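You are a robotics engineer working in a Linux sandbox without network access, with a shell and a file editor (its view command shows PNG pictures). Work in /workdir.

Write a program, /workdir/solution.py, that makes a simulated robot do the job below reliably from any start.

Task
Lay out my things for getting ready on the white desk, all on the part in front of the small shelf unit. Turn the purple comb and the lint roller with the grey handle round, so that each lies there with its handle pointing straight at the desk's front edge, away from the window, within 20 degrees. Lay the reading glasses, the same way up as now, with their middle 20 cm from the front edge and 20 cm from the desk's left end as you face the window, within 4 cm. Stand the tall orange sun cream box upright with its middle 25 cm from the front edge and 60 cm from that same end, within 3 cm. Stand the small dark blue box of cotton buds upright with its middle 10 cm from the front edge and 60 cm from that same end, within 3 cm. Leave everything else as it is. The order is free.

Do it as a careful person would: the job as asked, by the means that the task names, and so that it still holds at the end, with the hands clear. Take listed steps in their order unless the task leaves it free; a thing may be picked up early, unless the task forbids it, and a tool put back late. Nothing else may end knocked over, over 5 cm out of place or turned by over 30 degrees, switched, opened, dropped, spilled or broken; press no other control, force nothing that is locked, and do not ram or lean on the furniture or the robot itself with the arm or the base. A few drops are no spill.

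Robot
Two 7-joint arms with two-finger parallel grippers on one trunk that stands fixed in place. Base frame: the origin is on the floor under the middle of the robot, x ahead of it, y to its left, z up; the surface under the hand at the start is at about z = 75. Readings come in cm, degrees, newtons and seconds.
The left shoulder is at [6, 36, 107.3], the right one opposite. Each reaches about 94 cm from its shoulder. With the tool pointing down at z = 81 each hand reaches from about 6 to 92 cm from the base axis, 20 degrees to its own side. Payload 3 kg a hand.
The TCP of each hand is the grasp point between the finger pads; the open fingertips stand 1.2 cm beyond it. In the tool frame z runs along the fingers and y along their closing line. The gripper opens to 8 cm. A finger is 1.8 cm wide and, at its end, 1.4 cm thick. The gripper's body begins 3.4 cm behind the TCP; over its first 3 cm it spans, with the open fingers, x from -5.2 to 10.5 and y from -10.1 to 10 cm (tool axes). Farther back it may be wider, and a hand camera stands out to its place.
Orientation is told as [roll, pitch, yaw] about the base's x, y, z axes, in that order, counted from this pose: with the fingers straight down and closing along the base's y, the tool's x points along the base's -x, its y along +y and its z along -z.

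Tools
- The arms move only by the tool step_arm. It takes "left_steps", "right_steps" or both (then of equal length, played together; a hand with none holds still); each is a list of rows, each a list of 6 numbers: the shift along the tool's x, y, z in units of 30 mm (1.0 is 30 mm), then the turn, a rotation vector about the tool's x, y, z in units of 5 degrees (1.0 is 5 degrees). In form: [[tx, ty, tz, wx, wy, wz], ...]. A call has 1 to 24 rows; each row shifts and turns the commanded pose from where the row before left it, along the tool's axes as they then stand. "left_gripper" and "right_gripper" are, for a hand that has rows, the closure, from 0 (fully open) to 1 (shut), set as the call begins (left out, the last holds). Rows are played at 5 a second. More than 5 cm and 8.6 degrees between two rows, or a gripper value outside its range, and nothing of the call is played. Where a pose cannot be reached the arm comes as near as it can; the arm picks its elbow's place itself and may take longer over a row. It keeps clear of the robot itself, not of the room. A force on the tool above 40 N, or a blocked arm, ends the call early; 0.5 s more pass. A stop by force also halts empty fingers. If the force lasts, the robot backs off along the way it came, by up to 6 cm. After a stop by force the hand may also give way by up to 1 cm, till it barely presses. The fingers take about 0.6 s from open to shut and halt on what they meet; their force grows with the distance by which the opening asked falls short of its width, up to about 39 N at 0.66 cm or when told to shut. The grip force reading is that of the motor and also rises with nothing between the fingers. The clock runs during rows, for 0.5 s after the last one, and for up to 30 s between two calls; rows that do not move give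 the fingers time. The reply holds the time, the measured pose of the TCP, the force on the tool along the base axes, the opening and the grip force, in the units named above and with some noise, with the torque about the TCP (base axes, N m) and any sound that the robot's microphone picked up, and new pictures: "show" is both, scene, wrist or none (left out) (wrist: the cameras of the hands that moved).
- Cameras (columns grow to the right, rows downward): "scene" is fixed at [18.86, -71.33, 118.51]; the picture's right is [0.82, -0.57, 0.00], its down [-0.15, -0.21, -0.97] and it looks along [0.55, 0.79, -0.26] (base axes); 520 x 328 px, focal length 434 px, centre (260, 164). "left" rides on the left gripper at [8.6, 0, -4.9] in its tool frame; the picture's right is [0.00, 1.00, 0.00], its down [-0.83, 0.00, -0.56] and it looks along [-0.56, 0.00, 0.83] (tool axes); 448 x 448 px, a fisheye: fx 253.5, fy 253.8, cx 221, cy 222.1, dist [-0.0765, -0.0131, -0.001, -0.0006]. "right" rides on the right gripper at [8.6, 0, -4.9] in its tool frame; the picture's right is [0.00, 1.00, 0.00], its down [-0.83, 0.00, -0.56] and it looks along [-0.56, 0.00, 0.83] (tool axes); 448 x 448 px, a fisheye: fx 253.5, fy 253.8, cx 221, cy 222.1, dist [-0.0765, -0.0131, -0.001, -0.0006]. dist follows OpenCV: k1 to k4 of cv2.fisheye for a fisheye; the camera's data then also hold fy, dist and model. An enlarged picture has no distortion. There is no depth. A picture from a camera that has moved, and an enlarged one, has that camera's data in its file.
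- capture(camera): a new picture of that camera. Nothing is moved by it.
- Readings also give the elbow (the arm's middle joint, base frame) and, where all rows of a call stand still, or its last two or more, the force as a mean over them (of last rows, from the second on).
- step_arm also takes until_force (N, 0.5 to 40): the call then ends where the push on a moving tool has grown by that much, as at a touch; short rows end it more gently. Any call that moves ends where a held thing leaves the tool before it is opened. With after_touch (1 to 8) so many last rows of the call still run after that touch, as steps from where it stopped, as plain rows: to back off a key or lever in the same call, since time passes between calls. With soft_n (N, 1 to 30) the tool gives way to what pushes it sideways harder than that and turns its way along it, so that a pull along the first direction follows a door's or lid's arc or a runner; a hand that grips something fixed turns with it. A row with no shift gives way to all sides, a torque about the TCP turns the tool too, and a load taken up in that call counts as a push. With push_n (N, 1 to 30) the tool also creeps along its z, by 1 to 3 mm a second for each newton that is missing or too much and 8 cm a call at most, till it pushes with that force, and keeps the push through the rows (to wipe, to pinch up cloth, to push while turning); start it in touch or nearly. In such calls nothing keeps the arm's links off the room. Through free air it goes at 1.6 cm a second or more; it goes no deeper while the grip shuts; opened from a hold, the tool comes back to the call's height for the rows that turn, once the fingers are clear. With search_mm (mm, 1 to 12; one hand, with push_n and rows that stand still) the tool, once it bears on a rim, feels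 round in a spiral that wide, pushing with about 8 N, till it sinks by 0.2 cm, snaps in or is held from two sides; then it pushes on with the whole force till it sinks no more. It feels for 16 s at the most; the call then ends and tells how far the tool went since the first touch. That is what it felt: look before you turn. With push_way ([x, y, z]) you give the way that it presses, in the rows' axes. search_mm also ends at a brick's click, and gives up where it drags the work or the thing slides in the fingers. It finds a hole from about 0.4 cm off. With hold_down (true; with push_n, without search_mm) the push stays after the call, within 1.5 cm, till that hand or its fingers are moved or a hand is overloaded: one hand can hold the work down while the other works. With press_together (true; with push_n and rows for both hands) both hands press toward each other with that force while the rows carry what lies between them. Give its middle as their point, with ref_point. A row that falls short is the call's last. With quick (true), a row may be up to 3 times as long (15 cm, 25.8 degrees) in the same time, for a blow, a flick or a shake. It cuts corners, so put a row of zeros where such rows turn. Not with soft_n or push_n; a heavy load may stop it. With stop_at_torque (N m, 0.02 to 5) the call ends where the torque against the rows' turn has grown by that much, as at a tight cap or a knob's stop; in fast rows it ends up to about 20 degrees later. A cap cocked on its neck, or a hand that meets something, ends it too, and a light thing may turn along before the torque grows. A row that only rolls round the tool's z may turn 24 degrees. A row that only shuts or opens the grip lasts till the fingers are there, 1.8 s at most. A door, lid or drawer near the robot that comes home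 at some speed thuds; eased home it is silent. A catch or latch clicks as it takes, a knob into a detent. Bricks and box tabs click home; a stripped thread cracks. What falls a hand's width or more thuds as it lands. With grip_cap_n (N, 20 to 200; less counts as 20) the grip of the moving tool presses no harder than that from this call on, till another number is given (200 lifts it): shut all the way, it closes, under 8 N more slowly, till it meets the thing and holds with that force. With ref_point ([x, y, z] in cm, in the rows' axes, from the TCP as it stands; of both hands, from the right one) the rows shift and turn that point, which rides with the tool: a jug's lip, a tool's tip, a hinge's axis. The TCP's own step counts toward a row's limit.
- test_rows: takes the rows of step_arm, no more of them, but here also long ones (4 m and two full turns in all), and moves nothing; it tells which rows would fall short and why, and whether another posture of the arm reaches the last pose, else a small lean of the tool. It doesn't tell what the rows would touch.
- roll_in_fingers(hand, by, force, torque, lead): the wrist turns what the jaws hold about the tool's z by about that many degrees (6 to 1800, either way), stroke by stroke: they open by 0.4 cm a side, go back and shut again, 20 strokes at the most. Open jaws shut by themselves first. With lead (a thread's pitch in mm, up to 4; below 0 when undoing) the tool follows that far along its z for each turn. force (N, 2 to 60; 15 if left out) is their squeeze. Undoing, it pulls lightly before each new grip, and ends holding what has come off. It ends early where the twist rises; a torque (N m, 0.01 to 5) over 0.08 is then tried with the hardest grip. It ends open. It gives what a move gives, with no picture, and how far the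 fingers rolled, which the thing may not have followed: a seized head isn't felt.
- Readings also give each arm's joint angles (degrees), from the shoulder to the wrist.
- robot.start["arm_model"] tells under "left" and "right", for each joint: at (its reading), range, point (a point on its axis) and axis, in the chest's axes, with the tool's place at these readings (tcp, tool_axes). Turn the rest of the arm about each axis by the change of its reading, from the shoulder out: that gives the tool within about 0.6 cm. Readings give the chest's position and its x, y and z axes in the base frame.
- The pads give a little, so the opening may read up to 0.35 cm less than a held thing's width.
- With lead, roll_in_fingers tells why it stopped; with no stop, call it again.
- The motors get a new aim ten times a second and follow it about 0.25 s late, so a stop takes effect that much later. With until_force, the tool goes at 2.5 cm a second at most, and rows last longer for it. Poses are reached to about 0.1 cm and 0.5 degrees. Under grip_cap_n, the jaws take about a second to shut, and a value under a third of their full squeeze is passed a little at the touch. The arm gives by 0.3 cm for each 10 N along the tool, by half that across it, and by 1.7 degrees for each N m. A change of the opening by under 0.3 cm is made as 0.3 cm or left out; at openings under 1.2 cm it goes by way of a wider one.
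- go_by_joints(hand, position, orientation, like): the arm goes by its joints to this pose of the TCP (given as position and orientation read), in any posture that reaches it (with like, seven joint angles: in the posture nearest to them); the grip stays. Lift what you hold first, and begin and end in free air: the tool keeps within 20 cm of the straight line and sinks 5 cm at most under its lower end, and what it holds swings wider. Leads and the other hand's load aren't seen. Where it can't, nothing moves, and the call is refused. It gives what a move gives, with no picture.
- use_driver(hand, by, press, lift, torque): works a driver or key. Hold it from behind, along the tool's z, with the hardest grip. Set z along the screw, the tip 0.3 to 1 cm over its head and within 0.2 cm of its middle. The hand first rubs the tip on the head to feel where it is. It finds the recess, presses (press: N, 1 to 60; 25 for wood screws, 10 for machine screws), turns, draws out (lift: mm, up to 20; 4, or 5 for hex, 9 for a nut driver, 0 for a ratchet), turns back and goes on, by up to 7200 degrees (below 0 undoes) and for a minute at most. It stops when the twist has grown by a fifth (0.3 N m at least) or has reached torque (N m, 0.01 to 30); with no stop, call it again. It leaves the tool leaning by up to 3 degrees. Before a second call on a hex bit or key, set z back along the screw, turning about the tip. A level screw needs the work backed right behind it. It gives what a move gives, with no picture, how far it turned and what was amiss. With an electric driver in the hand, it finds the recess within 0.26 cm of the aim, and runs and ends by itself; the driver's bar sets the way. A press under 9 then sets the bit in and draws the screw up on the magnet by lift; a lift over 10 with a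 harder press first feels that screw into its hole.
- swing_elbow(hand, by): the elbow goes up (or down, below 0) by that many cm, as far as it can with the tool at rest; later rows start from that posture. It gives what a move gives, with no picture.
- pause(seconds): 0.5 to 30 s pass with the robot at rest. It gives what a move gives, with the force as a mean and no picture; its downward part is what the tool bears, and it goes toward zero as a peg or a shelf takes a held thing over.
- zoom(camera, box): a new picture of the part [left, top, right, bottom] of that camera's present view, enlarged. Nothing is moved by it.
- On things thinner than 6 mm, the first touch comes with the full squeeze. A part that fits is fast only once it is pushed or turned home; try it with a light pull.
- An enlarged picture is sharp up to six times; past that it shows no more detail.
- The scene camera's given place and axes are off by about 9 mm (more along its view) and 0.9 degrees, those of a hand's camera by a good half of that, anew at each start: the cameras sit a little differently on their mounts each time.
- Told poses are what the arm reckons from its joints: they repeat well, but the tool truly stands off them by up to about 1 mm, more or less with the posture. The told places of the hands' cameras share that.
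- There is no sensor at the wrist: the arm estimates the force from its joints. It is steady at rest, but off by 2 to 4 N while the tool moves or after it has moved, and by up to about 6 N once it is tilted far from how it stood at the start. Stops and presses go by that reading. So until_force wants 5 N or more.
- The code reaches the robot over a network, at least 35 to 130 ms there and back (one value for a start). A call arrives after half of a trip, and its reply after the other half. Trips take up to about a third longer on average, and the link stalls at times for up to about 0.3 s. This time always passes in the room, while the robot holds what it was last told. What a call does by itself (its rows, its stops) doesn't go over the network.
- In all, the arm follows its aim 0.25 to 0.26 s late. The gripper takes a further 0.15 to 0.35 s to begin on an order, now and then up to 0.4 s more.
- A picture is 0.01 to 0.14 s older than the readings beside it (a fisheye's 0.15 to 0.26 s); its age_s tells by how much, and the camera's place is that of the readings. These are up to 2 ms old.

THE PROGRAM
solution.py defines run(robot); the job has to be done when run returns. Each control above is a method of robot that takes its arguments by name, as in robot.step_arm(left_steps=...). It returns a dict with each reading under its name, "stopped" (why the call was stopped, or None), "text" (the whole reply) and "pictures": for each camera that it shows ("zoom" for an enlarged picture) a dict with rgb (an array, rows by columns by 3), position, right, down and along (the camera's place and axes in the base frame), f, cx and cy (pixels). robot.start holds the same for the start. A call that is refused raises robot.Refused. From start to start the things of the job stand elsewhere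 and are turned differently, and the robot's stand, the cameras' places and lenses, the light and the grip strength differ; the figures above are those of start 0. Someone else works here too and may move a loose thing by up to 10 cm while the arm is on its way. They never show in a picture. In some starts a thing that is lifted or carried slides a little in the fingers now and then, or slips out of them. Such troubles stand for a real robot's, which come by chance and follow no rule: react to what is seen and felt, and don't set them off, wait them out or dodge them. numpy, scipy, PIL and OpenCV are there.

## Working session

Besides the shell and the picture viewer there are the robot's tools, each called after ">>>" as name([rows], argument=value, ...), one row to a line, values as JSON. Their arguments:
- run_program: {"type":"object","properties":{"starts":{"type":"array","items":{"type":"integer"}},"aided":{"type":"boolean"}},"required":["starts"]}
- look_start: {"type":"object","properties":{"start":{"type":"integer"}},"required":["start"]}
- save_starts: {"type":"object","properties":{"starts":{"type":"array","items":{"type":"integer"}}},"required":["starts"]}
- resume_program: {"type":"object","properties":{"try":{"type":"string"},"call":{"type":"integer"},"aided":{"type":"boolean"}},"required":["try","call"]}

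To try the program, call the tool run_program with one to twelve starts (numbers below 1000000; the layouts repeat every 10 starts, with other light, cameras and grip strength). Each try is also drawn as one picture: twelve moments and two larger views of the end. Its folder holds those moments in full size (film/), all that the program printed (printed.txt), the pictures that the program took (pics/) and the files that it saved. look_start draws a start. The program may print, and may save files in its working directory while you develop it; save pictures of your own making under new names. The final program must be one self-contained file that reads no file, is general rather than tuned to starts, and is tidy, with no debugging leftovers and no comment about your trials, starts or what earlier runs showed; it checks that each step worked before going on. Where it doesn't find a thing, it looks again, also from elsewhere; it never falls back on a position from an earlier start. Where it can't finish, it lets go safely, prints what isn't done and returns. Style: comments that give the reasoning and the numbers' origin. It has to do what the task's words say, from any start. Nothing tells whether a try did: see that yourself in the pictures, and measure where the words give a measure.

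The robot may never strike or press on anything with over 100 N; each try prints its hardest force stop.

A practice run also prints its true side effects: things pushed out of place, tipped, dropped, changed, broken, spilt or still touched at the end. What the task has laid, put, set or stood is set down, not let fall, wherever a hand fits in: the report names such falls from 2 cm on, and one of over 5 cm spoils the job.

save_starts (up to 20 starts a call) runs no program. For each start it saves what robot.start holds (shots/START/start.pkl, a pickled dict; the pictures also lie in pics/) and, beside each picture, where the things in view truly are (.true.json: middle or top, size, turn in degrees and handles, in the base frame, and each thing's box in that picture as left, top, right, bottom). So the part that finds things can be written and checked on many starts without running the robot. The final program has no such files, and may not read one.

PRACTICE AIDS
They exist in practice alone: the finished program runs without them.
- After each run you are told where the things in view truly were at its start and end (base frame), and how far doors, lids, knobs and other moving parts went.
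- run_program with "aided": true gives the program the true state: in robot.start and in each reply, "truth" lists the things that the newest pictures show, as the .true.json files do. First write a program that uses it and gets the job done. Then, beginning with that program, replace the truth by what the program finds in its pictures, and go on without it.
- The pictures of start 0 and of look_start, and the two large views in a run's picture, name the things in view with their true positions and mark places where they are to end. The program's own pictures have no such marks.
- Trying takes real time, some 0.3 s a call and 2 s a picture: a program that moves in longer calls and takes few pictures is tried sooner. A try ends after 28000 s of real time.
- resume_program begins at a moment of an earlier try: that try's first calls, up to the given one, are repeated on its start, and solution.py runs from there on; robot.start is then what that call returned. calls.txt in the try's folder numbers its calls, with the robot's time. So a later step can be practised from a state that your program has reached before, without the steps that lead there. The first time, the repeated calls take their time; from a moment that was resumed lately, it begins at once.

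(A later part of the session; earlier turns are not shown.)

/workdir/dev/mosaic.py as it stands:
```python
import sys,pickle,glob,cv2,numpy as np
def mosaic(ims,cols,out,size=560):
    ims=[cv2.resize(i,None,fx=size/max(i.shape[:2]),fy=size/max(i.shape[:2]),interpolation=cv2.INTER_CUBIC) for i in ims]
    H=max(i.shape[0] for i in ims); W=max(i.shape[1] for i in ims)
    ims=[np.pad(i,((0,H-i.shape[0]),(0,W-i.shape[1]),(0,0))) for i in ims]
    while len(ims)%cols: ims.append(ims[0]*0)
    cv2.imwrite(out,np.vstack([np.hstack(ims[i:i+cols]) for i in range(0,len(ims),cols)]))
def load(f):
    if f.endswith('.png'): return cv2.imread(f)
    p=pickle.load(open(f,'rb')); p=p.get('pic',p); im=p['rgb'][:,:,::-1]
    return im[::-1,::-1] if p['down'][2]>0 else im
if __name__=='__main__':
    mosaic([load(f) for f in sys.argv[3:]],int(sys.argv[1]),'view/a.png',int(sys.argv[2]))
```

```bash
cd /workdir && cat src/30_room.py src/40_view.py src/50_vision.py
```

```text
# ----------------------------------------------------------------------------
# The desk and the room round it.  Desk measures: u from the front edge toward
# the window, v from the left end toward the right.
# ----------------------------------------------------------------------------

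DESK_Z = 75.0
DESK_WIDTH = 78.5   # of the front edge, up to the side table; the shelf unit is as wide
SIDE_TABLE = 27.0   # how far the side table juts out beyond that edge
SHELF_FRONT = 31.0  # the shelf unit and what stands on it begin here

# The furniture as blocks (u, v and z spans), triangulated from pictures and rounded outward.
DESK_TOP = [((0, 52), (0, 220), (0, DESK_Z)), ((-SIDE_TABLE, 0), (DESK_WIDTH, 220), (0, DESK_Z))]
SHELF_UNIT = [
    ((SHELF_FRONT + 2, 52), (0, DESK_WIDTH + 1), (DESK_Z, 90)),  # lower level
    ((SHELF_FRONT, 52), (0, DESK_WIDTH + 1), (89, 95)),          # board and tray
    ((SHELF_FRONT - 0.5, 52), (24, 36), (89, 102.5)),            # chest of drawers
    ((34, 52), (0, 23), (95, 105)), ((34, 52), (55, DESK_WIDTH + 1), (95, 105)),  # walls of the bays
    ((35, 52), (36, 55), (95, 100.5)), ((41, 52), (23, 55), (95, 106.5)),         # small things, back row
    ((34, 46), (0, 13), (105, 110)), ((42, 52), (34, 42), (106, 109.5)),          # pens, lotion bottle
]
SURROUNDINGS = [
    ((50, 90), (-60, 220), (0, 250)),      # window
    ((20, 90), (-120, -20), (0, 250)), ((34, 90), (-20, -1), (0, 250)),  # wall left of the desk
    ((15, 52), (95, 220), (DESK_Z, 115)),  # things on the side table
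]


class Desk:
    """The desk's front left corner and the direction of the window, in the base frame."""

    def __init__(self, corner, azimuth):
        self.azimuth = azimuth
        self.frame = pose((corner[0], corner[1], 0), turn(Z, azimuth))
        self.inward, self.rightward = self.frame[:3, 0], -self.frame[:3, 1]

    def at(self, u, v, z=DESK_Z):
        return place(self.frame, np.stack(np.broadcast_arrays(u, np.negative(v), z), -1))

    def measures(self, points):
        """(u, v, z) of base frame points."""
        return place(inverse(self.frame), points) * (1, -1, 1)

    def blocks(self, spans):
        return [(pose(self.at(*np.mean(span, 1)), self.frame[:3, :3]), np.ptp(span, axis=1)) for span in spans]


# The robot's own stand and the columns under its shoulders (base frame).
OWN_STAND = [(pose((0, 0, 37)), (36, 110, 76)), (pose((6, 36, 95)), (20, 20, 42)), (pose((6, -36, 95)), (20, 20, 42))]


class Mover:
    """Moves the arms through free air, clear of the furniture, the things and each other."""

    SAFE_GAP = 2.5

    def __init__(self, arms):
        self.arms, self.desk, self.things = arms, None, []

    def other(self, arm):
        return next(each for each in self.arms if each is not arm)

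    def obstacles(self, but=None, shelf=True):
        if self.desk is None:  # nothing is known yet: keep above the height of any furniture
            return [(pose((120, 0, 55)), (190, 400, 110))]
        spans = DESK_TOP + SURROUNDINGS + (SHELF_UNIT if shelf else [])
        return self.desk.blocks(spans) + [block for thing in self.things if thing is not but
                                          for block in thing.blocks()]

    def gaps(self, arm, joints, but=None, hand=True, other_arm=True):
        """The arm's smallest gap to anything, for each posture."""
        upper, fore, tool = arm.shape(joints)
        outer = np.concatenate([fore, tool], 1)
        gap = np.minimum(clearance(np.concatenate([upper, outer if hand else fore], 1), self.obstacles(but)),
                         clearance(outer, OWN_STAND))
        pairs = [(tool, upper)]
        if other_arm:
            partner = self.other(arm)
            theirs = np.concatenate(partner.shape(partner.joints), 1)
            theirs = theirs[:, theirs[0, :, 3] > 1.5] + (0, 0, 0, 3)  # the large balls, grown to cover the rest
            pairs.append((np.concatenate([upper, outer], 1), theirs))
        for first, second in pairs:
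            distance = np.linalg.norm(first[:, :, None, :3] - second[:, None, :, :3], axis=-1)
            gap = np.minimum(gap, (distance - first[:, :, None, 3] - second[:, None, :, 3]).min((1, 2)))
        return gap

    def route(self, arm, goal, but=None):
        """A free way in joint space: straight, or by way of one or two postures tried at random."""
        start = arm.joints
        need = min(self.SAFE_GAP, self.gaps(arm, np.array([start, goal]), but).min() - 0.3)

        def free(first, second):
            count = 2 + int(np.abs(second - first).max() / 0.05)
            way = np.linspace(first, second, count)
            return all(self.gaps(arm, part, but).min() >= need for part in (way[2::5], way) if len(part))

        if free(start, goal):
            return [goal]
        rng = np.random.default_rng(2)
        from_start, to_goal = [], []
        for spread in (0.2, 0.35, 0.5, 0.7, 0.9):
            vias = start + rng.uniform(0, 1, (60, 1)) * (goal - start) + rng.normal(0, spread, (60, 7))
            vias = vias[arm.spare(vias) > 8]
            vias = vias[self.gaps(arm, vias, but) > need + 2]
            for via in sorted(vias, key=lambda via: np.linalg.norm(via - start) + np.linalg.norm(via - goal))[:20]:
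                first, second = free(start, via), free(via, goal)
                if first and second:
                    return [via, goal]
                from_start += [via] * first
                to_goal += [via] * second
            for first, second in itertools.product(from_start[-5:], to_goal[-5:]):
                if free(first, second):
                    return [first, second, goal]
        return None

    def travel(self, arm, goal, but=None):
        """Take the arm to a posture; the other arm withdraws first if it is in the way."""
        way = self.route(arm, goal, but) if self.gaps(arm, goal, but, hand=False)[0] > 0 else None
        if way is None and not len(self.other(arm).load):
            self.park(self.other(arm))
            way = self.route(arm, goal, but)
        if way is None:
            raise Setback(f"no free way for the {arm.side} arm")
        self.go_along(arm, way)

    @staticmethod
    def go_along(arm, way):
        for posture in way:
            # In hops of up to 70 degrees the robot's own way stays on the one that was checked.
            count = int(np.ceil(np.abs(posture - arm.joints).max() / np.radians(70) - 0.02))
            for part in np.linspace(arm.joints, posture, count + 1)[1:]:
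                arm.hop(part)

    def park(self, arm):
        """Fold the arm back on its own side, the hand above all that stands on the desk."""
        outward = np.sign(arm.shoulder[1])
        target = pose(arm.shoulder + (32, 8 * outward, 16), TOOL_DOWN)
        if apart(arm.tool, target)[0] < 2:
            return
        goal = arm.solve(target, np.radians([-10, -45, 0, 135, 0, 90, -10]), rounds=30)[0][0]
        way = self.route(arm, goal)
        if way is None:
            raise Setback(f"no free way back for the {arm.side} arm")
        self.go_along(arm, way)

    def take_up(self, options, but=None, wait_for=None):
        """Bring a hand to the first of the (arm, tool pose) options that it reaches freely."""
        for arm, target in options:
            if clearance(place_balls(target, hand_balls(arm.opening)), self.obstacles(but)) < self.SAFE_GAP:
                continue
            joints = arm.postures(target, 16)
            if len(joints):
                busy = bool(len(self.other(arm).load))
                joints = joints[(arm.spare(joints) > 6) & (self.gaps(arm, joints, but, other_arm=busy) > 2)]
            if len(joints):
                self.travel(arm, min(joints, key=lambda posture: np.linalg.norm(posture - arm.joints)), but)
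                return arm
        return None


# ----------------------------------------------------------------------------
# Pictures.
# ----------------------------------------------------------------------------

class View:
    """A picture with its camera.  Pixel coordinates are whole at pixel middles."""

    def __init__(self, picture, arm=None):
        self.rgb = np.ascontiguousarray(picture["rgb"])
        axes = np.column_stack([picture["right"], picture["down"], picture["along"]])
        self.frame = pose(picture["position"], Rotation.from_matrix(axes).as_matrix())
        self.focal = np.array([picture["f"], picture.get("fy", picture["f"])])
        self.centre = np.array([picture["cx"], picture["cy"]]) - 0.5
        self.lens = np.asarray(picture["dist"]) if picture.get("model") == "fisheye" else None
        self.free = np.ones(self.rgb.shape[:2], np.uint8)  # where the own hand hides nothing
        self.cues = {}
        if arm is not None:
            self.tool, self.opening = arm.tool, arm.opening
            if arm.camera_shift is not None:
                self.frame = shifted(self.frame, self.tool[:3, :3] @ arm.camera_shift)
            self.mask_hand(0.15 if arm.camera_shift is not None else 0.9)

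    @property
    def origin(self):
        return self.frame[:3, 3]

    def project(self, points):
        """Pixels of base frame points; far outside the picture for those behind the camera."""
        local = (np.asarray(points, float) - self.origin) @ self.frame[:3, :3]
        across, depth = local[..., :2], local[..., 2:]
        if self.lens is None:
            flat = np.where(depth > 0.1, across / np.maximum(depth, 0.1), 30.0)
        else:
            radius = np.linalg.norm(across, axis=-1, keepdims=True) + 1e-9
            angle = np.arctan2(radius, depth)
            bent = angle * (1 + sum(k * angle ** (2 * i + 2) for i, k in enumerate(self.lens)))
            flat = np.where(angle < 1.2, across * bent / radius, 30.0)
        return flat * self.focal + self.centre

    def rays(self, pixels):
        """Directions in the base frame through pixels."""
        flat = (np.asarray(pixels, float) - self.centre) / self.focal
        if self.lens is not None:
            bent = np.linalg.norm(flat, axis=-1, keepdims=True) + 1e-9
            angle = bent
            for _ in range(8):
                angle = np.minimum(bent / (1 + sum(k * angle ** (2 * i + 2) for i, k in enumerate(self.lens))), 1.4)
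            flat = flat * np.tan(angle) / bent
        return unit(np.concatenate([flat, np.ones_like(flat[..., :1])], -1)) @ self.frame[:3, :3].T

    def mask_hand(self, slack):
        """Strike out the hand's body, its fingers and the fisheye's black corners."""
        rows, columns = self.free.shape
        rays = self.rays(np.stack(np.meshgrid(np.arange(columns), np.arange(rows)), -1))
        in_tool = rays @ self.tool[:3, :3]
        self.free[np.arctan2(-in_tool[..., 0], in_tool[..., 2]) > np.radians(73)] = 0  # the body begins at 77
        if self.lens is not None:
            self.free[rays @ self.frame[:3, 2] < np.cos(np.radians(56))] = 0
        for side in (-1, 1):
            inner = self.opening / 2 - slack
            across = (-FINGER_WIDTH / 2 - slack, FINGER_WIDTH / 2 + slack)
            # The pad with its shell, then the link that slants outward from it: (y, y, z) at both ends.
            for ends in (((0, 1.5, FINGERTIP + slack), (0, 1.6, -0.4 - slack)), ((0.8, 1.6, -0.4), (0.5, 3.5, -3.4))):
                part = np.vstack([grid(across, side * (inner + np.array([near, far + 2 * slack])), (z,))
                                  for near, far, z in ends])
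                outline = self.project(place(self.tool, part)).round().astype(np.int32)
                cv2.fillConvexPoly(self.free, cv2.convexHull(outline), 0)

    def cue(self, name):
        """An image of one property; shares of colour and logarithms do not change with the light."""
        if name not in self.cues:
            red, green, blue = cv2.split(cv2.GaussianBlur(self.rgb.astype(np.float32), (0, 0), 0.8))
            whole = red + green + blue + 30  # the 30 keeps down the grain of dark parts
            self.cues[name] = {
                "lightness": lambda: np.log(whole),
                "purple": lambda: (np.minimum(red, blue) - green) / whole,
                "blue": lambda: np.minimum(blue - np.maximum(red, green), 2 * (green - red) + 0.2 * whole) / whole,
                "orange": lambda: np.minimum(green - blue, 2 * (red - green)) / whole,
            }[name]()
        return self.cues[name]

    def sees(self, points):
        return lookup(self.free, self.project(points), cv2.INTER_NEAREST) > 0

    def sample(self, image, points):
        return lookup(image, self.project(points))


def lookup(image, pixels, method=cv2.INTER_LINEAR):
    """An image's values at pixels (..., 2); zero outside."""
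    flat = pixels.reshape(-1, 2).astype(np.float32)
    padded = np.zeros((-(-len(flat) // 1024) * 1024, 2), np.float32)  # remap wants a picture-like map
    padded[:len(flat)] = flat
    values = cv2.remap(image, padded.reshape(-1, 1024, 2), None, method)
    return values.reshape((-1,) + image.shape[2:])[:len(flat)].reshape(pixels.shape[:-1] + image.shape[2:])


def tool_looking(camera, target, roll):
    """The tool pose with its camera at a place, looking at a target.

    The fingers lie to the side of the picture that faces `roll`, a direction.
    """
    along = unit(np.asarray(target) - camera)
    right = unit(np.cross(roll, along))
    return pose(camera, np.column_stack([right, np.cross(along, right), along])) @ inverse(CAMERA_MOUNT)


# ----------------------------------------------------------------------------
# Fitting shapes to pictures.  A shape is judged by what its edges separate, not
# by absolute colours, so that light, shadows and colour cast matter little.
# Functions here take stacks of poses (n, 4, 4) and judge them all at once.
# ----------------------------------------------------------------------------

def edges_along(line, step):
    """Points about `step` apart on a polyline, and its direction at each."""
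    line = np.asarray(line, float)
    points, tangents = [], []
    for first, second in zip(line, line[1:]):
        count = max(1, round(np.linalg.norm(second - first) / step))
        points += [first + (i + 0.5) / count * (second - first) for i in range(count)]
        tangents += [unit(second - first)] * count
    return np.array([points, tangents])


def eye_in(view, poses):
    """The camera's place in each pose's frame: (n, 1, 3)."""
    return (view.origin - poses[:, None, :3, 3]) @ poses[:, :3, :3]


def probe(view, cue, poses, edges, gap):
    """A cue's values `gap` to the left and to the right of edge points, and whether both are in sight."""
    spin = np.swapaxes(poses[:, :3, :3], 1, 2)
    points = edges[0] @ spin + poses[:, None, :3, 3]
    sight = view.origin - points
    pixel = np.linalg.norm(sight, axis=-1, keepdims=True) / view.focal[0]
    aside = unit(np.cross(sight, edges[1] @ spin)) * np.maximum(gap, 1.2 * pixel)
    left, right = view.project(points + aside), view.project(points - aside)
    seen = lookup(view.free, left, cv2.INTER_NEAREST) & lookup(view.free, right, cv2.INTER_NEAREST)
    return lookup(view.cue(cue), left), lookup(view.cue(cue), right), seen


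def evidence(values, seen, weights=1.0):
    """Per pose: the weighted sum of the values in sight, the weight in sight, and the whole weight."""
    weights = np.broadcast_to(weights, seen.shape)
    return np.array([(values * seen * weights).sum(1), (seen * weights).sum(1), weights.sum(1)])


def rating(pieces):
    """The mean of the evidence in sight, from 0 to 1; marked down if over 40 % is hidden."""
    total, seen, whole = sum(pieces)
    return total / np.maximum(seen, 0.6 * whole + 1e-6)


def nudged(start, changes, axes=np.eye(3)):
    """Poses shifted along and turned about the axes through their own middle, by changes (n, 6)."""
    poses = np.tile(start, (len(changes), 1, 1))
    poses[:, :3, 3] += changes[:, :3] @ axes.T
    poses[:, :3, :3] = Rotation.from_rotvec(changes[:, 3:] @ axes.T, degrees=True).as_matrix() @ start[:3, :3]
    return poses


def refine(rate, start, spread, gaps, axes=np.eye(3)):
    """The best pose near `start` and its rating, by drawing ever closer round the best draws.

    `spread` is how far it may be off along and about the axes; `gaps` go from coarse to fine.
    """
    rng = np.random.default_rng(3)
    spread = np.asarray(spread, float)
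    middle, scatter = np.zeros(6), np.diag(spread ** 2)
    for gap in np.repeat(gaps, 4):
        draws = rng.multivariate_normal(middle, scatter, 130, method="eigh")
        best = draws[np.argsort(-rate(nudged(start, draws, axes), gap))[:13]]
        scatter = 0.7 * (best - middle).T @ (best - middle) / len(best) + 0.3 * scatter
        middle = best.mean(0)
    found = nudged(start, middle[None], axes)
    return rate(found, gaps[-1])[0], found[0]


def best_seeds(rate, seeds, gap, count, distance=2.0, angle=20.0):
    """The best few of many poses, no two of them alike."""
    ratings = np.concatenate([rate(seeds[i:i + 2000], gap) for i in range(0, len(seeds), 2000)])
    kept = []
    for seed in seeds[np.argsort(-ratings)[:300]]:
        if all(np.max(np.divide(apart(seed, other), (distance, angle))) > 1 for other in kept):
            kept.append(seed)
            if len(kept) == count:
                break
    return kept


def spread_over(places, axes, swings):
    """Poses at all the places, with the axes turned about the vertical by all the swings."""
    poses = np.tile(np.eye(4), (len(places), len(swings), 1, 1))
    poses[..., :3, 3] = np.asarray(places)[:, None]
    poses[..., :3, :3] = [turn(Z, swing) @ axes for swing in swings]
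    return poses.reshape(-1, 4, 4)


def camera_shift(view):
    """How far the camera truly sits from its told place (tool axes), and how sure that is.

    The fingers are where the readings say, so any offset in the picture is the
    camera's.  The lines are those on a finger's face toward the camera, measured
    in enlarged pictures: y from the pad's surface outward, and z.
    """
    lines = [([(0.95, 1.1), (0.95, -0.3)], True),                    # white shell against the dark pad
             ([(1.45, -0.25), (1.45, 1.1)], False), ([(1.4, 1.2), (0.1, 1.2)], False),  # outline of the tip
             ([(0.05, -0.35), (0.8, -0.35)], False), ([(0, -0.3), (0, 0.35)], False),   # back and face of the pad
             ([(0.9, -0.45), (1.7, -1.8)], False), ([(2.45, -1.7), (1.65, -0.45)], False)]  # the slanting link
    edges, signs = [], []
    for side, (line, signed) in itertools.product((1, -1), lines):
        edges.append(edges_along([(FINGER_WIDTH / 2, side * (view.opening / 2 + y), z) for y, z in line], 0.25))
        signs += [side * signed] * edges[-1].shape[1]
    edges, signs = np.concatenate(edges, 1), np.array(signs)

    def rate(poses, gap):
        left, right, _ = probe(view, "lightness", poses, edges, gap)
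        step = np.where(signs, signs * (left - right), np.abs(left - right))
        return np.average(np.tanh(step / 0.25), axis=1, weights=1 + 2 * np.abs(signs))

    # The mount is off by some 0.5 cm across the view and twice that along it.
    sight = view.frame[:3, :3]
    shifts = grid(np.arange(-1.5, 1.6, 0.2), np.arange(-1.5, 1.6, 0.2), np.arange(-2.7, 2.8, 0.3))
    seeds = nudged(view.tool, np.hstack([shifts, 0 * shifts]), sight)
    rated, seen = max((refine(rate, seed, (0.1, 0.1, 0.25, 0, 0, 0), (0.14, 0.08, 0.05), sight)
                       for seed in best_seeds(rate, seeds, 0.16, 4, 0.5)), key=lambda fit: fit[0])
    return rated, (view.tool[:3, 3] - seen[:3, 3]) @ view.tool[:3, :3]


def find_desk(views, guess=None):
    """The desk from its outline, white against the floor, and how sure that is.

    The outline is the left end, the front edge and the side table's edge; in the
    desk's frame x is u and y is -v.
    """
    lines = [[(24, 0, 0), (2, 0, 0)], [(0, -2, 0), (0, 2 - DESK_WIDTH, 0)],
             [(-2, -DESK_WIDTH, 0), (2 - SIDE_TABLE, -DESK_WIDTH, 0)]]
    middle = pose((0, -DESK_WIDTH / 2, 0))  # turning about the front edge's middle decouples turn and shift
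    parts = [edges_along(place(inverse(middle), line), step) for line, step in zip(lines, (2, 4, 2.5))]

    def ratings(poses, gap):
        for edges in parts:
            probes = [probe(view, "lightness", poses, edges, gap) for view in views]
            yield sum(evidence(np.tanh((left - right) / 0.3), seen) for left, right, seen in probes)

    def rate(poses, gap):
        return rating(list(ratings(poses, gap)))

    if guess is None:  # anywhere before the robot within its reach
        places = grid(np.arange(20, 80, 2.5), np.arange(-70, 70, 2.5), (DESK_Z,))
        seeds = best_seeds(rate, spread_over(places, np.eye(3), np.arange(-75, 76, 5)), 2.0, 6, 6, 12)
    else:
        seeds = [shifted(guess.frame @ middle, DESK_Z * Z)]
    rated, found = max((refine(rate, seed, (1.5, 1.5, 0, 0, 0, 2.5), (1.5, 0.7, 0.3)) for seed in seeds),
                       key=lambda fit: fit[0])
    end, front, side = (rating([part])[0] for part in ratings(found[None], 0.5))
    corner = found @ inverse(middle)
    return min(front, max(end, side)), Desk(corner[:3, 3], heading(corner[:3, 0]))
```

```bash
cd /workdir && cat src/60_things.py src/70_plan.py src/80_job.py
```

```text
# ----------------------------------------------------------------------------
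# The five things: their shapes, how to take them and where they belong.  A
# thing's frame sits in its middle, x along its length, z up as it should stand.
# ----------------------------------------------------------------------------

@dataclass
class Grasp:
    tool: np.ndarray      # where the fingers shut, in the base frame
    held: np.ndarray      # the tool in the thing's frame, once the pads have squared the thing
    width: float          # of the thing between the pads
    opening: float        # of the fingers on the way in
    standoff: np.ndarray  # from the grasp back to where the hand takes its last look
    cost: float = 0.0
    rise: float = 0.0     # straight up before the thing is free to move sideways
    in_tray: bool = False  # a tight fit worked out by hand, finer than the shelf's rough blocks


class Thing:
    force = 20       # the gentlest grip there is
    spot = None      # (u, v) that the task names
    tolerance = 0.0

    def __init__(self, name, size, desk):
        self.name, self.size, self.desk = name, np.array(size, float), desk
        self.pose = None
        self.done = False

    def blocks(self, at=None):
        at = self.pose if at is None else at
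        return [] if at is None else [(at, self.size)]

    def balls(self):
        """The thing as balls in its own frame, for keeping it clear while it is carried."""
        steps = [np.linspace(-side / 2, side / 2, 2 + int(side / 3)) for side in self.size]
        return balls_at(grid(*steps), 0.0)

    def foot(self, at=None):
        return place(self.pose if at is None else at, corners(self.size))[:, 2].min()

    def on_desk(self):
        return self.foot() < DESK_Z + 1.5

    def upright(self):
        return self.pose[2, 2] > np.cos(np.radians(15))

    def standing(self, u, v, azimuth):
        return pose(self.desk.at(u, v, DESK_Z + self.size[2] / 2), turn(Z, azimuth))

    def miss(self):
        return np.linalg.norm(self.desk.measures(self.pose[:3, 3])[:2] - self.spot)

    def laid_out(self, others):
        # A third of the task's tolerance is left for errors in finding the desk's edges.
        return self.on_desk() and self.upright() and self.miss() < self.tolerance * 2 / 3

    def goals(self, grasp, others):
        """(cost, pose) at the named spot; the heading is free, square to the desk preferred."""
        if self.upright():
            now = heading(self.pose[:3, 0])
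            square = self.desk.azimuth + 90 * np.round(wrap(now - self.desk.azimuth) / 90)
        else:
            square = self.desk.azimuth + 90
        swings = (0, 20, -20, 40, -40, 65, -65, 90, -90, 180, 150, -150)
        return [(abs(swing) / 20 if self.upright() else 0, self.standing(*self.spot, square + swing))
                for swing in swings]


class HandledThing(Thing):
    """Lies on the desk with its handle along +x and is to point that at the front edge."""

    lanes = ()  # v of its places, the best first; they leave the three named spots free

    def aim(self):
        return abs(wrap(heading(self.pose[:3, 0]) - self.desk.azimuth - 180))

    def laid_out(self, others):
        outline = self.desk.measures(place(self.pose, corners(self.size)))
        inside = (outline[:, :2] > 2.5).all() and (outline[:, :2] < (SHELF_FRONT - 1, DESK_WIDTH - 3)).all()
        return self.on_desk() and inside and self.aim() < 12 and self.leaves_room(self.pose, others, -1.5)

    def leaves_room(self, at, others, margin):
        """Whether the hand still gets at the things that are yet to be laid out, and at their spots."""
        wanted = [thing.elbow_room() for thing in others if not thing.done]
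        return all(clearance(balls, self.blocks(at)) > margin for balls in wanted if balls is not None)

    def goals(self, grasp, others):
        # u = 16 is the middle of the free strip of desk; 13.5 is for an arm at the end of its reach.
        places = [(2.0 * rank + extra, self.standing(u, v, self.desk.azimuth + 180))
                  for rank, v in enumerate(self.lanes) for extra, u in ((0, 16.0), (1, 13.8))]
        return [(cost, at) for cost, at in places if self.leaves_room(at, others, 0.8)]

    def grasps_at(self, points, width, opening):
        """From above across the handle; leaning along the handle only where reach calls for it."""
        options = []
        for (rank, point), tilt, flipped in itertools.product(enumerate(points), (0, 12, -12, 22, -22), (0, 1)):
            sag = FINGERTIP * (np.cos(np.radians(tilt)) - 1) + FINGER_WIDTH / 2 * abs(np.sin(np.radians(tilt)))
            held = pose(point + sag * Z, tool_axes(0, tilt, flipped))
            options.append(Grasp(self.pose @ held, held, width, opening, 12 * Z, 2 * rank + abs(tilt) / 2))
        return options


class Comb(HandledThing):
    lanes = (31.0, 29.5, 33.0, 51.5, 69.0, 72.0, 8.0, 37.0, 41.0, 46.0)
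    HANDLE_WIDTH = 1.2

    def __init__(self, desk):
        super().__init__("purple comb", (14.0, 2.4, 0.4), desk)
        self.spine_side = 1  # the side of its frame's y on which back and handle run

    def grasps(self):
        # 4 mm thin: the fingertips have to be down on the desk.
        across = self.spine_side * (self.size[1] - self.HANDLE_WIDTH) / 2
        points = [np.array([along, across, FINGERTIP - self.size[2] / 2 + 0.1]) for along in (2.2, 4.5)]
        return self.grasps_at(points, self.HANDLE_WIDTH, 4.0)

    def elbow_room(self):
        return None if self.pose is None else place_balls(self.grasps()[0].tool, hand_balls(4.0))


class Roller(HandledThing):
    force = 200  # held behind its weight, it needs the full grip
    lanes = (46.0, 48.5, 43.0, 40.0, 37.0, 72.0, 34.0, 6.5)
    ROLL_LENGTH, HANDLE_WIDTH = 10.0, 2.3

    def __init__(self, desk):
        super().__init__("lint roller", (21.7, 5.1, 5.1), desk)

    def blocks(self, at=None):
        at = self.pose if at is None else at
        if at is None:
            return []
        handle = self.size[0] - self.ROLL_LENGTH
        return [(at @ pose((-handle / 2, 0, 0)), (self.ROLL_LENGTH, *self.size[1:])),
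                (at @ pose((self.ROLL_LENGTH / 2, 0, 0)), (handle, 2.8, 2.8))]

    def grasps(self):
        # By the handle, close to the roll; 3 mm over the axis keeps the hand's body off the roll.
        options = self.grasps_at([np.array([along, 0, 0.3]) for along in (1.6, 4.0)], self.HANDLE_WIDTH, 5.5)
        return [grasp for grasp in options if clearance(place_balls(grasp.tool, HAND), self.blocks()) > 0.3]

    def elbow_room(self):
        return None if self.pose is None else place_balls(self.pose @ pose((1.6, 0, 0.3), TOOL_DOWN), hand_balls(5.5))


class Glasses(Thing):
    spot, tolerance = (20.0, 20.0), 4.0

    def __init__(self, desk):
        super().__init__("reading glasses", (13.0, 2.3, 2.9), desk)

    def elbow_room(self):
        return balls_at(self.desk.at(*self.spot), 8.5)

    def grasps(self):
        """From above at the bridge, pinching the front against the folded temples.

        Tilting along the frame gives reach; beyond 33 degrees the hand's body meets the frame.
        """
        options = []
        point = np.array([0, 0, self.size[2] / 2 - 1.0])
        for tilt, way, skew, flipped in itertools.product((0, 12, 20, 26, 32), (0, 180), (0, 12, -12), (0, 1)):
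            held = pose(point, tool_axes(way, tilt, flipped))
            tool = self.pose @ pose(point, tool_axes(way + skew, tilt, flipped))
            back = -np.sin(np.radians(tilt)) * 11 * self.pose[:3, :3] @ turn(Z, way) @ X
            if tilt or not (way or skew):
                options.append(Grasp(tool, held, 2.0, 5.0, back + 6 * Z, tilt / 5 + abs(skew) / 2, rise=3.0))
        return options


class Box(Thing):
    force, tolerance = 30, 3.0

    def __init__(self, name, size, spot, desk):
        super().__init__(name, size, desk)
        self.spot = spot

    def elbow_room(self):
        return balls_at(self.desk.at(*self.spot), self.size[0] / 2 + 3.5)

    def facing(self):
        """0 or 180: the turn that makes the frame's y point toward the window."""
        return 0 if self.pose[:3, 1] @ self.desk.inward > 0 else 180

    def grasps(self):
        if self.on_desk():
            return []
        return self.tray_grasps()


class TallBox(Box):
    def __init__(self, desk):
        super().__init__("orange sun cream box", (4.2, 2.8, 14.2), (25.0, 60.0), desk)

    def tray_grasps(self):
        """By its narrow sides near the top, from the front and above, the camera on top."""
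        options = []
        for cost, tilt in ((0, 50), (0.5, 55), (1.5, 60), (3, 65)):
            axes = tool_axes(90, tilt, True)
            held = pose(axes=turn(Z, self.facing())) @ pose((0, -0.3, self.size[2] / 2 - 1.3), axes)
            tool = self.pose @ held
            options.append(Grasp(tool, held, self.size[0], 6.4, -8 * tool[:3, 2], cost, rise=8.8, in_tray=True))
        return options


class WideBox(Box):
    def __init__(self, desk):
        super().__init__("blue box of cotton buds", (7.2, 2.6, 7.8), (10.0, 60.0), desk)

    def tray_grasps(self):
        """By its narrow sides, level from the front: the chest beside it is taller than the box."""
        front = pose(axes=turn(Z, self.facing()))
        point = (0, -self.size[1] / 2 + 0.1, self.size[2] / 2 - 1.0)
        held = front @ pose(point, tool_axes(90, 86, True))
        tool = self.pose @ front @ pose(point, tool_axes(96, 86, True))
        standoff = -6 * (self.pose @ front)[:3, 1]
        return [Grasp(tool, held, self.size[0], FULL_OPENING, standoff, rise=5.0, in_tray=True)]


# ----------------------------------------------------------------------------
# Choosing an arm, a grasp, a place and the postures in between.
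# ----------------------------------------------------------------------------

HOVER = 3.0  # a thing is this far over the desk before it is lowered by touch


@dataclass
class Plan:
    cost: float
    arm: Arm
    grasp: Grasp
    goal: np.ndarray    # the thing's pose at its place
    ready: np.ndarray   # posture at the grasp's standoff
    carry: list         # postures from the lifted thing to the hover over its place


def lift_way(thing, grasp, desk):
    """Tool poses that free the thing: straight up, and off the shelf toward the front."""
    way = [shifted(grasp.tool, max(grasp.rise, HOVER) * Z)]
    if not thing.on_desk():
        depth = desk.measures(place(thing.pose, corners(thing.size)))[:, 0].max()
        way.append(shifted(way[0], -max(0.0, depth - SHELF_FRONT + 4) * desk.inward))
    return way


def carry_ways(start, lowered):
    """(cost, tool poses) from a lifted grasp to the hover over its place: low ways first."""
    hover = shifted(lowered, HOVER * Z)
    swing = Rotation.from_matrix(hover[:3, :3] @ start[:3, :3].T).as_rotvec(degrees=True)
    for (rank, height), other_way in itertools.product(enumerate((0, 4, 9, 15, 21)), (0, 1)):
        end = shifted(hover, height * Z)
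        begin = shifted(start, max(0.0, end[2, 3] - start[2, 3]) * Z)
        marks = [start, begin, end, hover]
        if other_way:  # the wrist may have room only for the longer turn
            if np.linalg.norm(swing) < 100 or abs(swing[2]) < 0.9 * np.linalg.norm(swing):
                continue
            halfway = turn(swing, 0.5) @ turn(Z, 180) @ start[:3, :3]
            marks.insert(2, pose((begin[:3, 3] + end[:3, 3]) / 2, halfway))
        yield 1.5 * rank + other_way, [step for first, second in zip(marks, marks[1:])
                                       if max(apart(first, second)) > 0.01 for step in between(first, second, 4, 15)]


def retreat_from(tool):
    """Back along the fingers until they are off the thing, then up."""
    back = shifted(tool, -5 * tool[:3, 2])
    return [back, shifted(back, 6 * Z)]


def plan_transfer(mover, thing):
    """The cheapest way to bring a thing to its place, all of it checked for reach and room."""
    others = [each for each in mover.things if each is not thing]
    obstacles = mover.obstacles(thing)

    def room(tools, balls, blocks=obstacles):
        return clearance(place_balls(np.array(tools), balls), blocks).min()

    def strain(arm, way):
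        """A cost for coming near joint limits; prohibitive for postures that are not safe."""
        spare = arm.spare(way).min(1)
        gaps = mover.gaps(arm, way[:, ::2].reshape(-1, 7), thing, hand=False, other_arm=False)
        safe = (spare > 4) & (gaps.reshape(len(way), -1).min(1) > 1.0)
        return np.where(safe, np.maximum(0, 18 - spare) ** 2 / 25, np.inf)

    best = Plan(np.inf, None, None, None, None, None)
    for grasp in sorted(thing.grasps(), key=lambda grasp: grasp.cost):
        if grasp.cost + 3 >= best.cost:  # 3: about the least that travel and posture add
            break
        open_hand = hand_balls(grasp.opening)
        way_in = between(grasp.tool, shifted(grasp.tool, grasp.standoff), 4, 15)
        lifts = [grasp.tool] + lift_way(thing, grasp, mover.desk)
        way_up = [step for first, second in zip(lifts, lifts[1:]) for step in between(first, second, 4, 15)]
        if not grasp.in_tray and room([grasp.tool] + way_in, open_hand) < 0.05:
            continue
        loaded = np.vstack([hand_balls(grasp.width), place_balls(inverse(grasp.held), thing.balls())])
        for arm in mover.arms:
            joints = arm.postures(grasp.tool)
            if not len(joints):
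                continue
            coming, comes = arm.follow(joints, way_in)
            rising, rises = arm.follow(joints, way_up)
            pick = strain(arm, np.concatenate([joints[:, None], coming, rising], 1))
            pick += grasp.cost + np.linalg.norm(coming[:, -1] - arm.joints, axis=1) * 0.7
            keep = [i for i in np.argsort(pick) if comes[i] and rises[i] and pick[i] < best.cost][:6]
            for goal_cost, goal in sorted(thing.goals(grasp, others), key=lambda goal: goal[0]) if keep else ():
                if pick[keep[0]] + goal_cost >= best.cost:
                    break
                lowered = goal @ grasp.held
                leaving = [lowered] + retreat_from(lowered)
                if (room(leaving, open_hand) < 0.05 or room(leaving, HAND) < 0.7
                        or room([goal], thing.balls(), [b for each in others for b in each.blocks()]) < 1.0):
                    continue
                tried = 0
                for way_cost, way in carry_ways(lifts[-1], lowered):
                    if tried == 2 or pick[keep[0]] + goal_cost + way_cost >= best.cost:
                        break
                    if room(way, loaded) < 1.5:
                        continue
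                    tried += 1
                    carrying, carries = arm.follow(rising[keep, -1], way, relax=3)
                    ending, ends = arm.follow(carrying[:, -1], leaving)
                    cost = pick[keep] + goal_cost + way_cost + strain(arm, np.concatenate([carrying, ending], 1))
                    cost[~(carries & ends)] = np.inf
                    i = int(np.argmin(cost))
                    if cost[i] < best.cost:
                        best = Plan(cost[i], arm, grasp, goal, coming[keep[i], -1], list(carrying[i]))
    return best if best.arm else None


# ----------------------------------------------------------------------------
# The job.
# ----------------------------------------------------------------------------

TOUCH = 6.0  # N; the force estimate is off by up to 4 N while the hand moves


class Job:
    def __init__(self, robot):
        self.link = Link(robot)
        self.arms = [Arm(self.link, side) for side in ("left", "right")]
        self.mover = Mover(self.arms)
        self.desk, self.things = None, []

    # Looking

    def picture(self, arm, subject=None):
        """A picture from the hand at rest; enlarged on the subject's points if there are any."""
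        self.link.call("pause", seconds=0.5)  # a picture may be 0.26 s old
        if subject is None:
            return View(self.link.call("capture", camera=arm.side)["pictures"][arm.side], arm)
        whole = View(self.link.robot.start["pictures"][arm.side])
        whole.frame = arm.tool @ CAMERA_MOUNT
        pixels = np.clip(whole.project(subject), 30, 418)  # the fisheye's rim enlarges badly
        half = np.clip(np.ptp(pixels, axis=0).max() / 2, 40, 170)  # 40: as far as enlarging stays sharp
        middle = np.clip((pixels.min(0) + pixels.max(0)) / 2, 30 + half, 418 - half)
        box = [int(round(edge)) for edge in (*(middle - half), *(middle + half))]
        return View(self.link.call("zoom", camera=arm.side, box=box)["pictures"]["zoom"], arm)

    def nearer_first(self, point):
        return sorted(self.arms, key=lambda arm: np.linalg.norm(arm.shoulder - point))

    def look_from(self, camera, target, arms=None):
        """Bring a hand's camera to a place, looking at a target; gives that arm or None."""
        ahead = unit(unit(target - camera) * (1, 1, 0) + 0.3 * self.desk.inward)
        rolls = [turn(Z, swing) @ ahead + 0.5 * Z for swing in (0, 40, -40)]
        options = [(arm, tool_looking(camera, target, way * roll))
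                   for way in (1, -1) for roll in rolls for arm in arms or self.nearer_first(camera)]
        return self.mover.take_up(options)

    def calibrate(self, arm):
        v = 18 if arm.side == "left" else 64
        options = [(arm, pose(self.desk.at(u, v, 92), tool_axes(self.desk.azimuth + swing, 60, True)))
                   for u in (15, 12) for swing in (0, 20, -20, 40, -40)]
        if self.mover.take_up(options):
            self.picture(arm, place(arm.tool, grid((-1.5, 1.5), (-6, 6), (-1.5, 2))))
        arm.camera_shift = np.zeros(3)

    def survey(self):
        self.desk = self.mover.desk = find_desk(self)
        self.things = self.mover.things = [Roller(self.desk), Comb(self.desk), Glasses(self.desk),
                                           WideBox(self.desk), TallBox(self.desk)]
        arm = self.look_from(self.desk.at(4, 34, 120), self.desk.at(14, 36))
        view = self.picture(arm)
        for thing in self.things[:2]:
            thing.pose = thing.find([view])

    def locate(self, thing):
        if thing.pose is None or not thing.on_desk():
            arm = self.look_from(self.desk.at(14, 36, 117), self.desk.at(36, 36, 100))
            view = self.picture(arm, self.desk.at(*grid((30, 42), (21, 52), (94, 106)).T))
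            for each in self.things[2:]:
                if not each.done:
                    each.pose = each.find([view])
        if thing.pose is None:
            raise Setback("not found")

    def close_look(self, thing, arm):
        view = self.picture(arm, place(thing.pose, corners(thing.size + 5)))
        return thing.find([view], thing.pose)

    # Handling

    def transfer(self, thing):
        plan = plan_transfer(self.mover, thing)
        if plan is None:
            raise Setback("no way to take it")
        arm, grasp = plan.arm, plan.grasp
        if arm.camera_shift is None:
            self.calibrate(arm)
        if abs(arm.opening - grasp.opening) > 0.3:
            arm.fingers(grasp.opening)
        self.mover.travel(arm, plan.ready)
        seen = self.close_look(thing, arm)
        if seen is None:
            thing.pose = None
            raise Setback("it is gone")
        distance, angle = apart(seen, thing.pose)
        tool = seen @ inverse(thing.pose) @ grasp.tool
        thing.pose = seen
        if distance > 1.5 or angle > 10:
            raise Setback("it has moved")
        grasp.tool = tool
        arm.reach(shifted(tool, 0.5 * grasp.standoff))
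        self.close_look(thing, arm)
        if isinstance(thing, Comb):
            arm.reach(shifted(tool, 0.5 * Z), 1.0, until_force=10)
            stopped = arm.line(shifted(tool, -0.5 * Z), 0.1, until_force=TOUCH)
            arm.line(shifted(arm.tool, 0.1 * Z))
        else:
            try:
                arm.reach(tool, 0.5, until_force=8)
            except Setback:
                arm.line(shifted(tool, grasp.standoff))
                raise
        self.close_look(thing, arm)
        arm.fingers(0, thing.force)
        if abs(arm.opening - grasp.width) > 0.8:
            arm.fingers(grasp.opening)
            arm.line(shifted(tool, grasp.standoff))
            raise Setback("missed it")
        arm.load = place_balls(inverse(grasp.held), thing.balls())
        first, *rest = lift_way(thing, grasp, self.desk)
        thing.pose = None
        arm.reach(first, 0.7, until_force=12)
        for target in rest:
            arm.reach(target)
        self.picture(arm, place(arm.tool, arm.load[:, :3]))
        way = plan.carry
        self.mover.go_along(arm, way[2:-1:3] + way[-1:])
        self.picture(arm, place(arm.tool, arm.load[:, :3]))
        lowered = plan.goal @ grasp.held
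        if arm.opening < grasp.width - 0.8:
            raise Setback("lost it")
        if isinstance(thing, Box):
            self.watch(thing, arm, plan)
        arm.reach(shifted(lowered, 0.8 * Z), 0.5, until_force=TOUCH)
        stopped = arm.line(shifted(lowered, -0.6 * Z), 0.1, until_force=TOUCH)
        arm.fingers(grasp.opening)
        arm.load = np.zeros((0, 4))
        thing.pose = plan.goal
        for target in retreat_from(arm.tool):
            arm.reach(target)
        thing.pose = self.close_look(thing, arm)
        thing.done = True

    def watch(self, thing, arm, plan):
        other = self.mover.other(arm)
        target = plan.goal[:3, 3] + HOVER * Z
        side = arm.tool[:3, 1] * np.sign(arm.tool[:3, 1] @ (other.shoulder - target))
        for swing, distance in ((0, 34), (25, 34), (-25, 34), (45, 38), (-45, 38)):
            camera = target + distance * turn(Z, swing) @ side + 14 * Z
            if self.look_from(camera, target, [other]):
                self.picture(other, target + corners(np.full(3, 18)))
                return

    def run(self):
        self.survey()
        for thing in self.things:
            for attempt in range(3):
                try:
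                    self.locate(thing)
                    self.transfer(thing)
                    break
                except Setback as setback:
                    print(f"{thing.name}: {setback}")
                    self.recover(thing)
        arm = self.look_from(self.desk.at(4, 34, 120), self.desk.at(14, 36))
        self.picture(arm)

    def recover(self, thing):
        for arm in self.arms:
            if len(arm.load) or arm.opening < 1:
                print('recover', arm.opening, self.desk.measures(arm.tool[:3, 3]))
                self.picture(arm)
                self.link.call("capture", camera="scene")
                arm.fingers(8)
                arm.load = np.zeros((0, 4))
                for target in retreat_from(arm.tool):
                    arm.line(target)
                arm = self.look_from(self.desk.at(4, 34, 120), self.desk.at(14, 36))
                view = self.picture(arm)
                thing.pose = thing.find([view])


def run(robot):
    Job(robot).run()
```

```bash
cd /workdir && cat dev/core.py dev/hooks.py dev/sel.py dev/t6.py; tail -40 solution.py
```

```text
import sys,glob
sys.path.insert(0,'/workdir/dev')
exec(''.join(open(f).read() for f in sorted(glob.glob('/workdir/src/[0-9]*.py'))))
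from sel import load, runs, up
from mosaic import mosaic
np.set_printoptions(precision=2, suppress=True, linewidth=200)
class FakeRobot:
    def __init__(s,start): s.start=start
def view_of(d,e,error=None):
    link=Link(FakeRobot(d['start'])); link.readings=e['state']
    arm=Arm(link,e['side']); arm.camera_shift=error
    v=View(e['pic'],arm); v.arm=arm
    return v
def truth_of(e,name):
    name={'blue box of cotton buds':'blue cotton bud box'}.get(name,name)
    return next((t for t in e['truth'] or [] if t['name']==name),None)
def true_pose(e,name):
    t=truth_of(e,name)
    return None if t is None else pose(t['centre'],turn(Z,t['yaw']+180*(name=='lint roller')))
def true_desk(d):
    for tr in [d['start'].get('truth')]+[e['truth'] for e in d['log']]:
        for t in tr or []:
            if t['name']=='window desk top':
                a=t['yaw']+90
                return Desk(np.array(t['top'])-turn(Z,a)@[16.7,-39,0],a)
def draw(v,pts,col=(0,0,255),im=None,k=2):
    im=cv2.resize(v.rgb[:,:,::-1],None,fx=k,fy=k,interpolation=cv2.INTER_CUBIC) if im is None else im
    for p in v.project(pts).reshape(-1,2): cv2.circle(im,tuple((((p+0.5)*k-0.5)*8).round().astype(int).clip(-99999,99999).tolist()),10,col,-1,cv2.LINE_AA,3)
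    return im
def start_views(st):
    d=dict(start=st); vs=[]
    for side in ('left','right'):
        e=dict(pic=st['pictures'][side],side=side,state=st)
        r,s=camera_shift(view_of(d,e)); vs.append(view_of(d,e,s)); vs[-1].r=r; vs[-1].s=s
    return vs
def calibrated(d):
    vs=start_views(d['start']); d['shift']=dict(left=vs[0].s,right=vs[1].s)
    return lambda e: view_of(d,e,d['shift'][e['side']])


# ======================= development hooks =======================
import pickle as _pickle, inspect as _inspect, time as _time
_LOG = []
_TRUTH = {}
_NAMES = {'blue box of cotton buds': 'blue cotton bud box'}
_MAIN = ['lint roller', 'purple comb', 'reading glasses', 'blue cotton bud box', 'orange sun cream box']
_JOB = []
_HELD = [None]
def _note_truth(reply):
    for t in reply.get('truth') or []:
        if not any(w in t['name'] for w in ('roller', 'comb', 'glasses', 'sun cream', 'bud box', 'chest', 'compact', 'tray', 'dark nail', 'pin case', 'hair clip', 'desk top', 'lotion bottle', 'pouch')) or 'jaw' in t['name']: continue
        key = t['name'] + (' %d' % round(_JOB[0].desk.measures(np.array(t['centre']))[1] / 5) if 'clip' in t['name'] and _JOB and _JOB[0].desk else '')
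        old = _TRUTH.get(key)
        if old and 'centre' in t and 'yaw' in t:
            d = np.linalg.norm(np.array(old['centre']) - t['centre'])
            holder = next((a for a in _JOB[0].arms if len(a.load)), None) if _JOB else None
            if holder is not None and t['name'] in _MAIN and t['name'] == _HELD[0] and np.linalg.norm(holder.tool[:3, 3] - t['centre']) < 9:
                rel = place(inverse(holder.tool), t['centre']); was = _TRUTH.get('rel ' + key)
                if was is None or np.linalg.norm(was[0] - rel) > 0.3 or abs(was[1] - t.get('tilt', 0)) > 1.5:
                    print('   [held]', key, np.round(rel, 2), 'tilt', t.get('tilt'), 'opening', holder.opening, 't', reply.get('time_s'))
                    _TRUTH['rel ' + key] = (rel, t.get('tilt', 0))
            elif d > 0.15 or abs(wrap(old['yaw'] - t['yaw'])) > 1.5 or abs(old.get('tilt', 0) - t.get('tilt', 0)) > 1.5:
                m = _JOB[0].desk.measures(np.array(t['centre'])) if _JOB and _JOB[0].desk else t['centre']
                print('   [truth]', key, np.round(m, 1), 'yaw', t['yaw'], 'tilt', t.get('tilt'), 'moved %.1f' % d, 't', reply.get('time_s'))
        _TRUTH[key] = t
_call = Link.call
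def _logged(self, name, **kw):
    reply = _call(self, name, **kw)
    _HELD[0] = next((f.frame.f_locals['thing'].name for f in _inspect.stack(0)[1:9] if 'thing' in f.frame.f_locals), None); _HELD[0] = _NAMES.get(_HELD[0], _HELD[0])
    if reply.get('stopped') and not ('as was asked' in reply['stopped'] and kw.get('until_force') == TOUCH and len(kw.get('left_steps') or kw.get('right_steps')) > 8): print('   [stop]', name, reply['stopped'].replace('the force on the tool changed by as much as was asked', 'touch').split('; the commanded')[0])
    _note_truth(reply)
    for cam, pic in (reply.get('pictures') or {}).items():
        stack = [f.function for f in _inspect.stack()[1:7]]
        thing = next((f.frame.f_locals['thing'].name for f in _inspect.stack()[1:7] if 'thing' in f.frame.f_locals), None)
        p = dict(pic); p['rgb'] = cv2.imencode('.png', pic['rgb'])[1].tobytes()
        side = kw.get('camera')
        arm = next((a for a in _JOB[0].arms if a.side == side), None) if _JOB else None
        _LOG.append(dict(pic=p, side=side, stack=stack, thing=thing, truth=reply.get('truth'), error=None if arm is None else arm.camera_shift,
                         state={k: v for k, v in self.readings.items() if k not in ('pictures', 'text', 'truth', 'arm_model')}))
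    return reply
Link.call = _logged
def _true_pose(name):
    t = _TRUTH.get(_NAMES.get(name, name))
    return None if t is None else pose(t['centre'], turn(Z, t['yaw'] + 180 * (name == 'lint roller')))
def _true_desk(job):
    t = _TRUTH['window desk top']; a = t['yaw'] + 90
    return Desk(np.array(t['top']) - turn(Z, a) @ [16.7, -39, 0], a)
if USE_TRUTH:
    find_desk = _true_desk
    for _c in (Roller, Comb, Glasses, Box, WideBox, TallBox):
        _c.find = lambda self, views, near=None: _true_pose(self.name)
def run(robot):
    np.set_printoptions(precision=2, suppress=True, linewidth=200)
    job = Job(robot); _JOB.append(job)
    _note_truth(robot.start)
    try:
        job.run()
    finally:
        start = dict(robot.start)
        _pickle.dump(dict(start=start, log=_LOG), open('log.pkl', 'wb'))
        print('cpu %.0f s' % _time.process_time())
import sys,glob,pickle,cv2,numpy as np
sys.path.insert(0,'/workdir/dev')
from mosaic import mosaic
from lg import up
def load(path):
    d=pickle.load(open(path+'/log.pkl','rb'))
    for e in d['log']: e['pic']['rgb']=cv2.imdecode(np.frombuffer(e['pic']['rgb'],np.uint8),1)
    return d
def runs(pat): return [p for q in pat.split(',') for p in sorted(glob.glob(f'/workdir/runs/{q}*')) if glob.glob(p+'/log.pkl')]
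if __name__=='__main__':
    ims=[]
    for p in runs(sys.argv[1]):
        d=load(p)
        es=[e for e in d['log'] if eval(sys.argv[4],dict(e=e,s=e['stack'],t=e['thing'] or ''))]
        if len(sys.argv)>5: es=[es[int(i)] for i in sys.argv[5].split(',') if int(i)<len(es)]
        ims+=[up(e) for e in es]
    print(len(ims)); mosaic(ims,int(sys.argv[2]),'/workdir/view/a.png',int(sys.argv[3]))
exec(open('/workdir/dev/core.py').read())
ims=[]
def rect(v,T,a,b,off,k=60):
    xs=np.arange(-7.5,7.5,1/k); ys=np.arange(2.5,-2.5,-1/k)
    P=xs[None,:,None]*a+ys[:,None,None]*b+off
    im=v.sample(v.rgb,place(T,P))[:,:,::-1].copy()
    im=(255*(im/255.)**0.6).astype(np.uint8)
    for x in range(-7,8):
        for y in range(-2,3): cv2.circle(im,(int((x+7.5)*k),int((2.5-y)*k)),2,(0,255,255) if x%5 else (0,0,255),-1)
    return im
cands=[]
for p in runs('005,006'):
    d=load(p); V=calibrated(d)
    for i,e in enumerate(d['log']):
        T=true_pose(e,'reading glasses')
        if T is None or truth_of(e,'reading glasses').get('tilt',0)>2: continue
        v=V(e)
        if v.sees(place(T,corners(np.array([13,2.3,2.9])))).mean()<0.9: continue
        eye=place(inverse(T),v.origin); res=np.linalg.norm(np.diff(v.project(place(T,[(0,0,0),unit(np.cross(eye,Z))*1])),axis=0))
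        cands.append((res,p[-2:],i,eye,v,T))
cands.sort(key=lambda c:-c[0])
front=[c for c in cands if abs(unit(c[3])[1])>0.55][:6]
top=[c for c in cands if unit(c[3])[2]>0.8][:6]
for c in front+top: print('%.1f'%c[0],c[1],c[2],c[3],c[5][2,3])
ims=[rect(c[4],c[5],X,Z,-0.9*Y) for c in front]+[rect(c[4],c[5],X,Y,1.0*Z) for c in top]
mosaic(ims,2,'view/a.png',900)
        stack = [f.function for f in _inspect.stack()[1:7]]
        thing = next((f.frame.f_locals['thing'].name for f in _inspect.stack()[1:7] if 'thing' in f.frame.f_locals), None)
        p = dict(pic); p['rgb'] = cv2.imencode('.png', pic['rgb'])[1].tobytes()
        side = kw.get('camera')
        arm = next((a for a in _JOB[0].arms if a.side == side), None) if _JOB else None
        _LOG.append(dict(pic=p, side=side, stack=stack, thing=thing, truth=reply.get('truth'), error=None if arm is None else arm.camera_shift,
                         state={k: v for k, v in self.readings.items() if k not in ('pictures', 'text', 'truth', 'arm_model')}))
    return reply
Link.call = _logged
def _true_pose(name):
    t = _TRUTH.get(_NAMES.get(name, name))
    return None if t is None else pose(t['centre'], turn(Z, t['yaw'] + 180 * (name == 'lint roller')))
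def _true_desk(job):
    t = _TRUTH['window desk top']; a = t['yaw'] + 90
    return Desk(np.array(t['top']) - turn(Z, a) @ [16.7, -39, 0], a)
if USE_TRUTH:
    find_desk = _true_desk
    for _c in (Roller, Comb, Glasses, Box, WideBox, TallBox):
        _c.find = lambda self, views, near=None: _true_pose(self.name)
def run(robot):
    np.set_printoptions(precision=2, suppress=True, linewidth=200)
    job = Job(robot); _JOB.append(job)
    _note_truth(robot.start)
    try:
        job.run()
    finally:
        start = dict(robot.start)
        _pickle.dump(dict(start=start, log=_LOG), open('log.pkl', 'wb'))
        print('cpu %.0f s' % _time.process_time())
def _run(self):
    self.desk = self.mover.desk = Desk(np.array([52., 52, 75]) - turn(Z, 45) @ [16.7, -39, 0], 45)
    self.things = self.mover.things = []
    target = self.desk.at(20, 20, 76.4)
    for arm in self.arms: arm.fingers(8)
    for du, dv, dz in ((-22, 0, 14), (-16, 16, 14), (-16, -16, 14), (0, 24, 16), (0, -22, 18), (-5, 0, 27), (-8, 8, 26), (2, 8, 36), (-25, 8, 10), (-12, 0, 22)):
        camera = self.desk.at(20 + du, 20 + dv, 76.4 + dz)
        arm = self.look_from(camera, target, self.arms[:1])
        print(du, dv, dz, arm is not None)
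        if arm: self.picture(arm, target + corners(np.array([11, 11, 3])))
Job.run = _run
```

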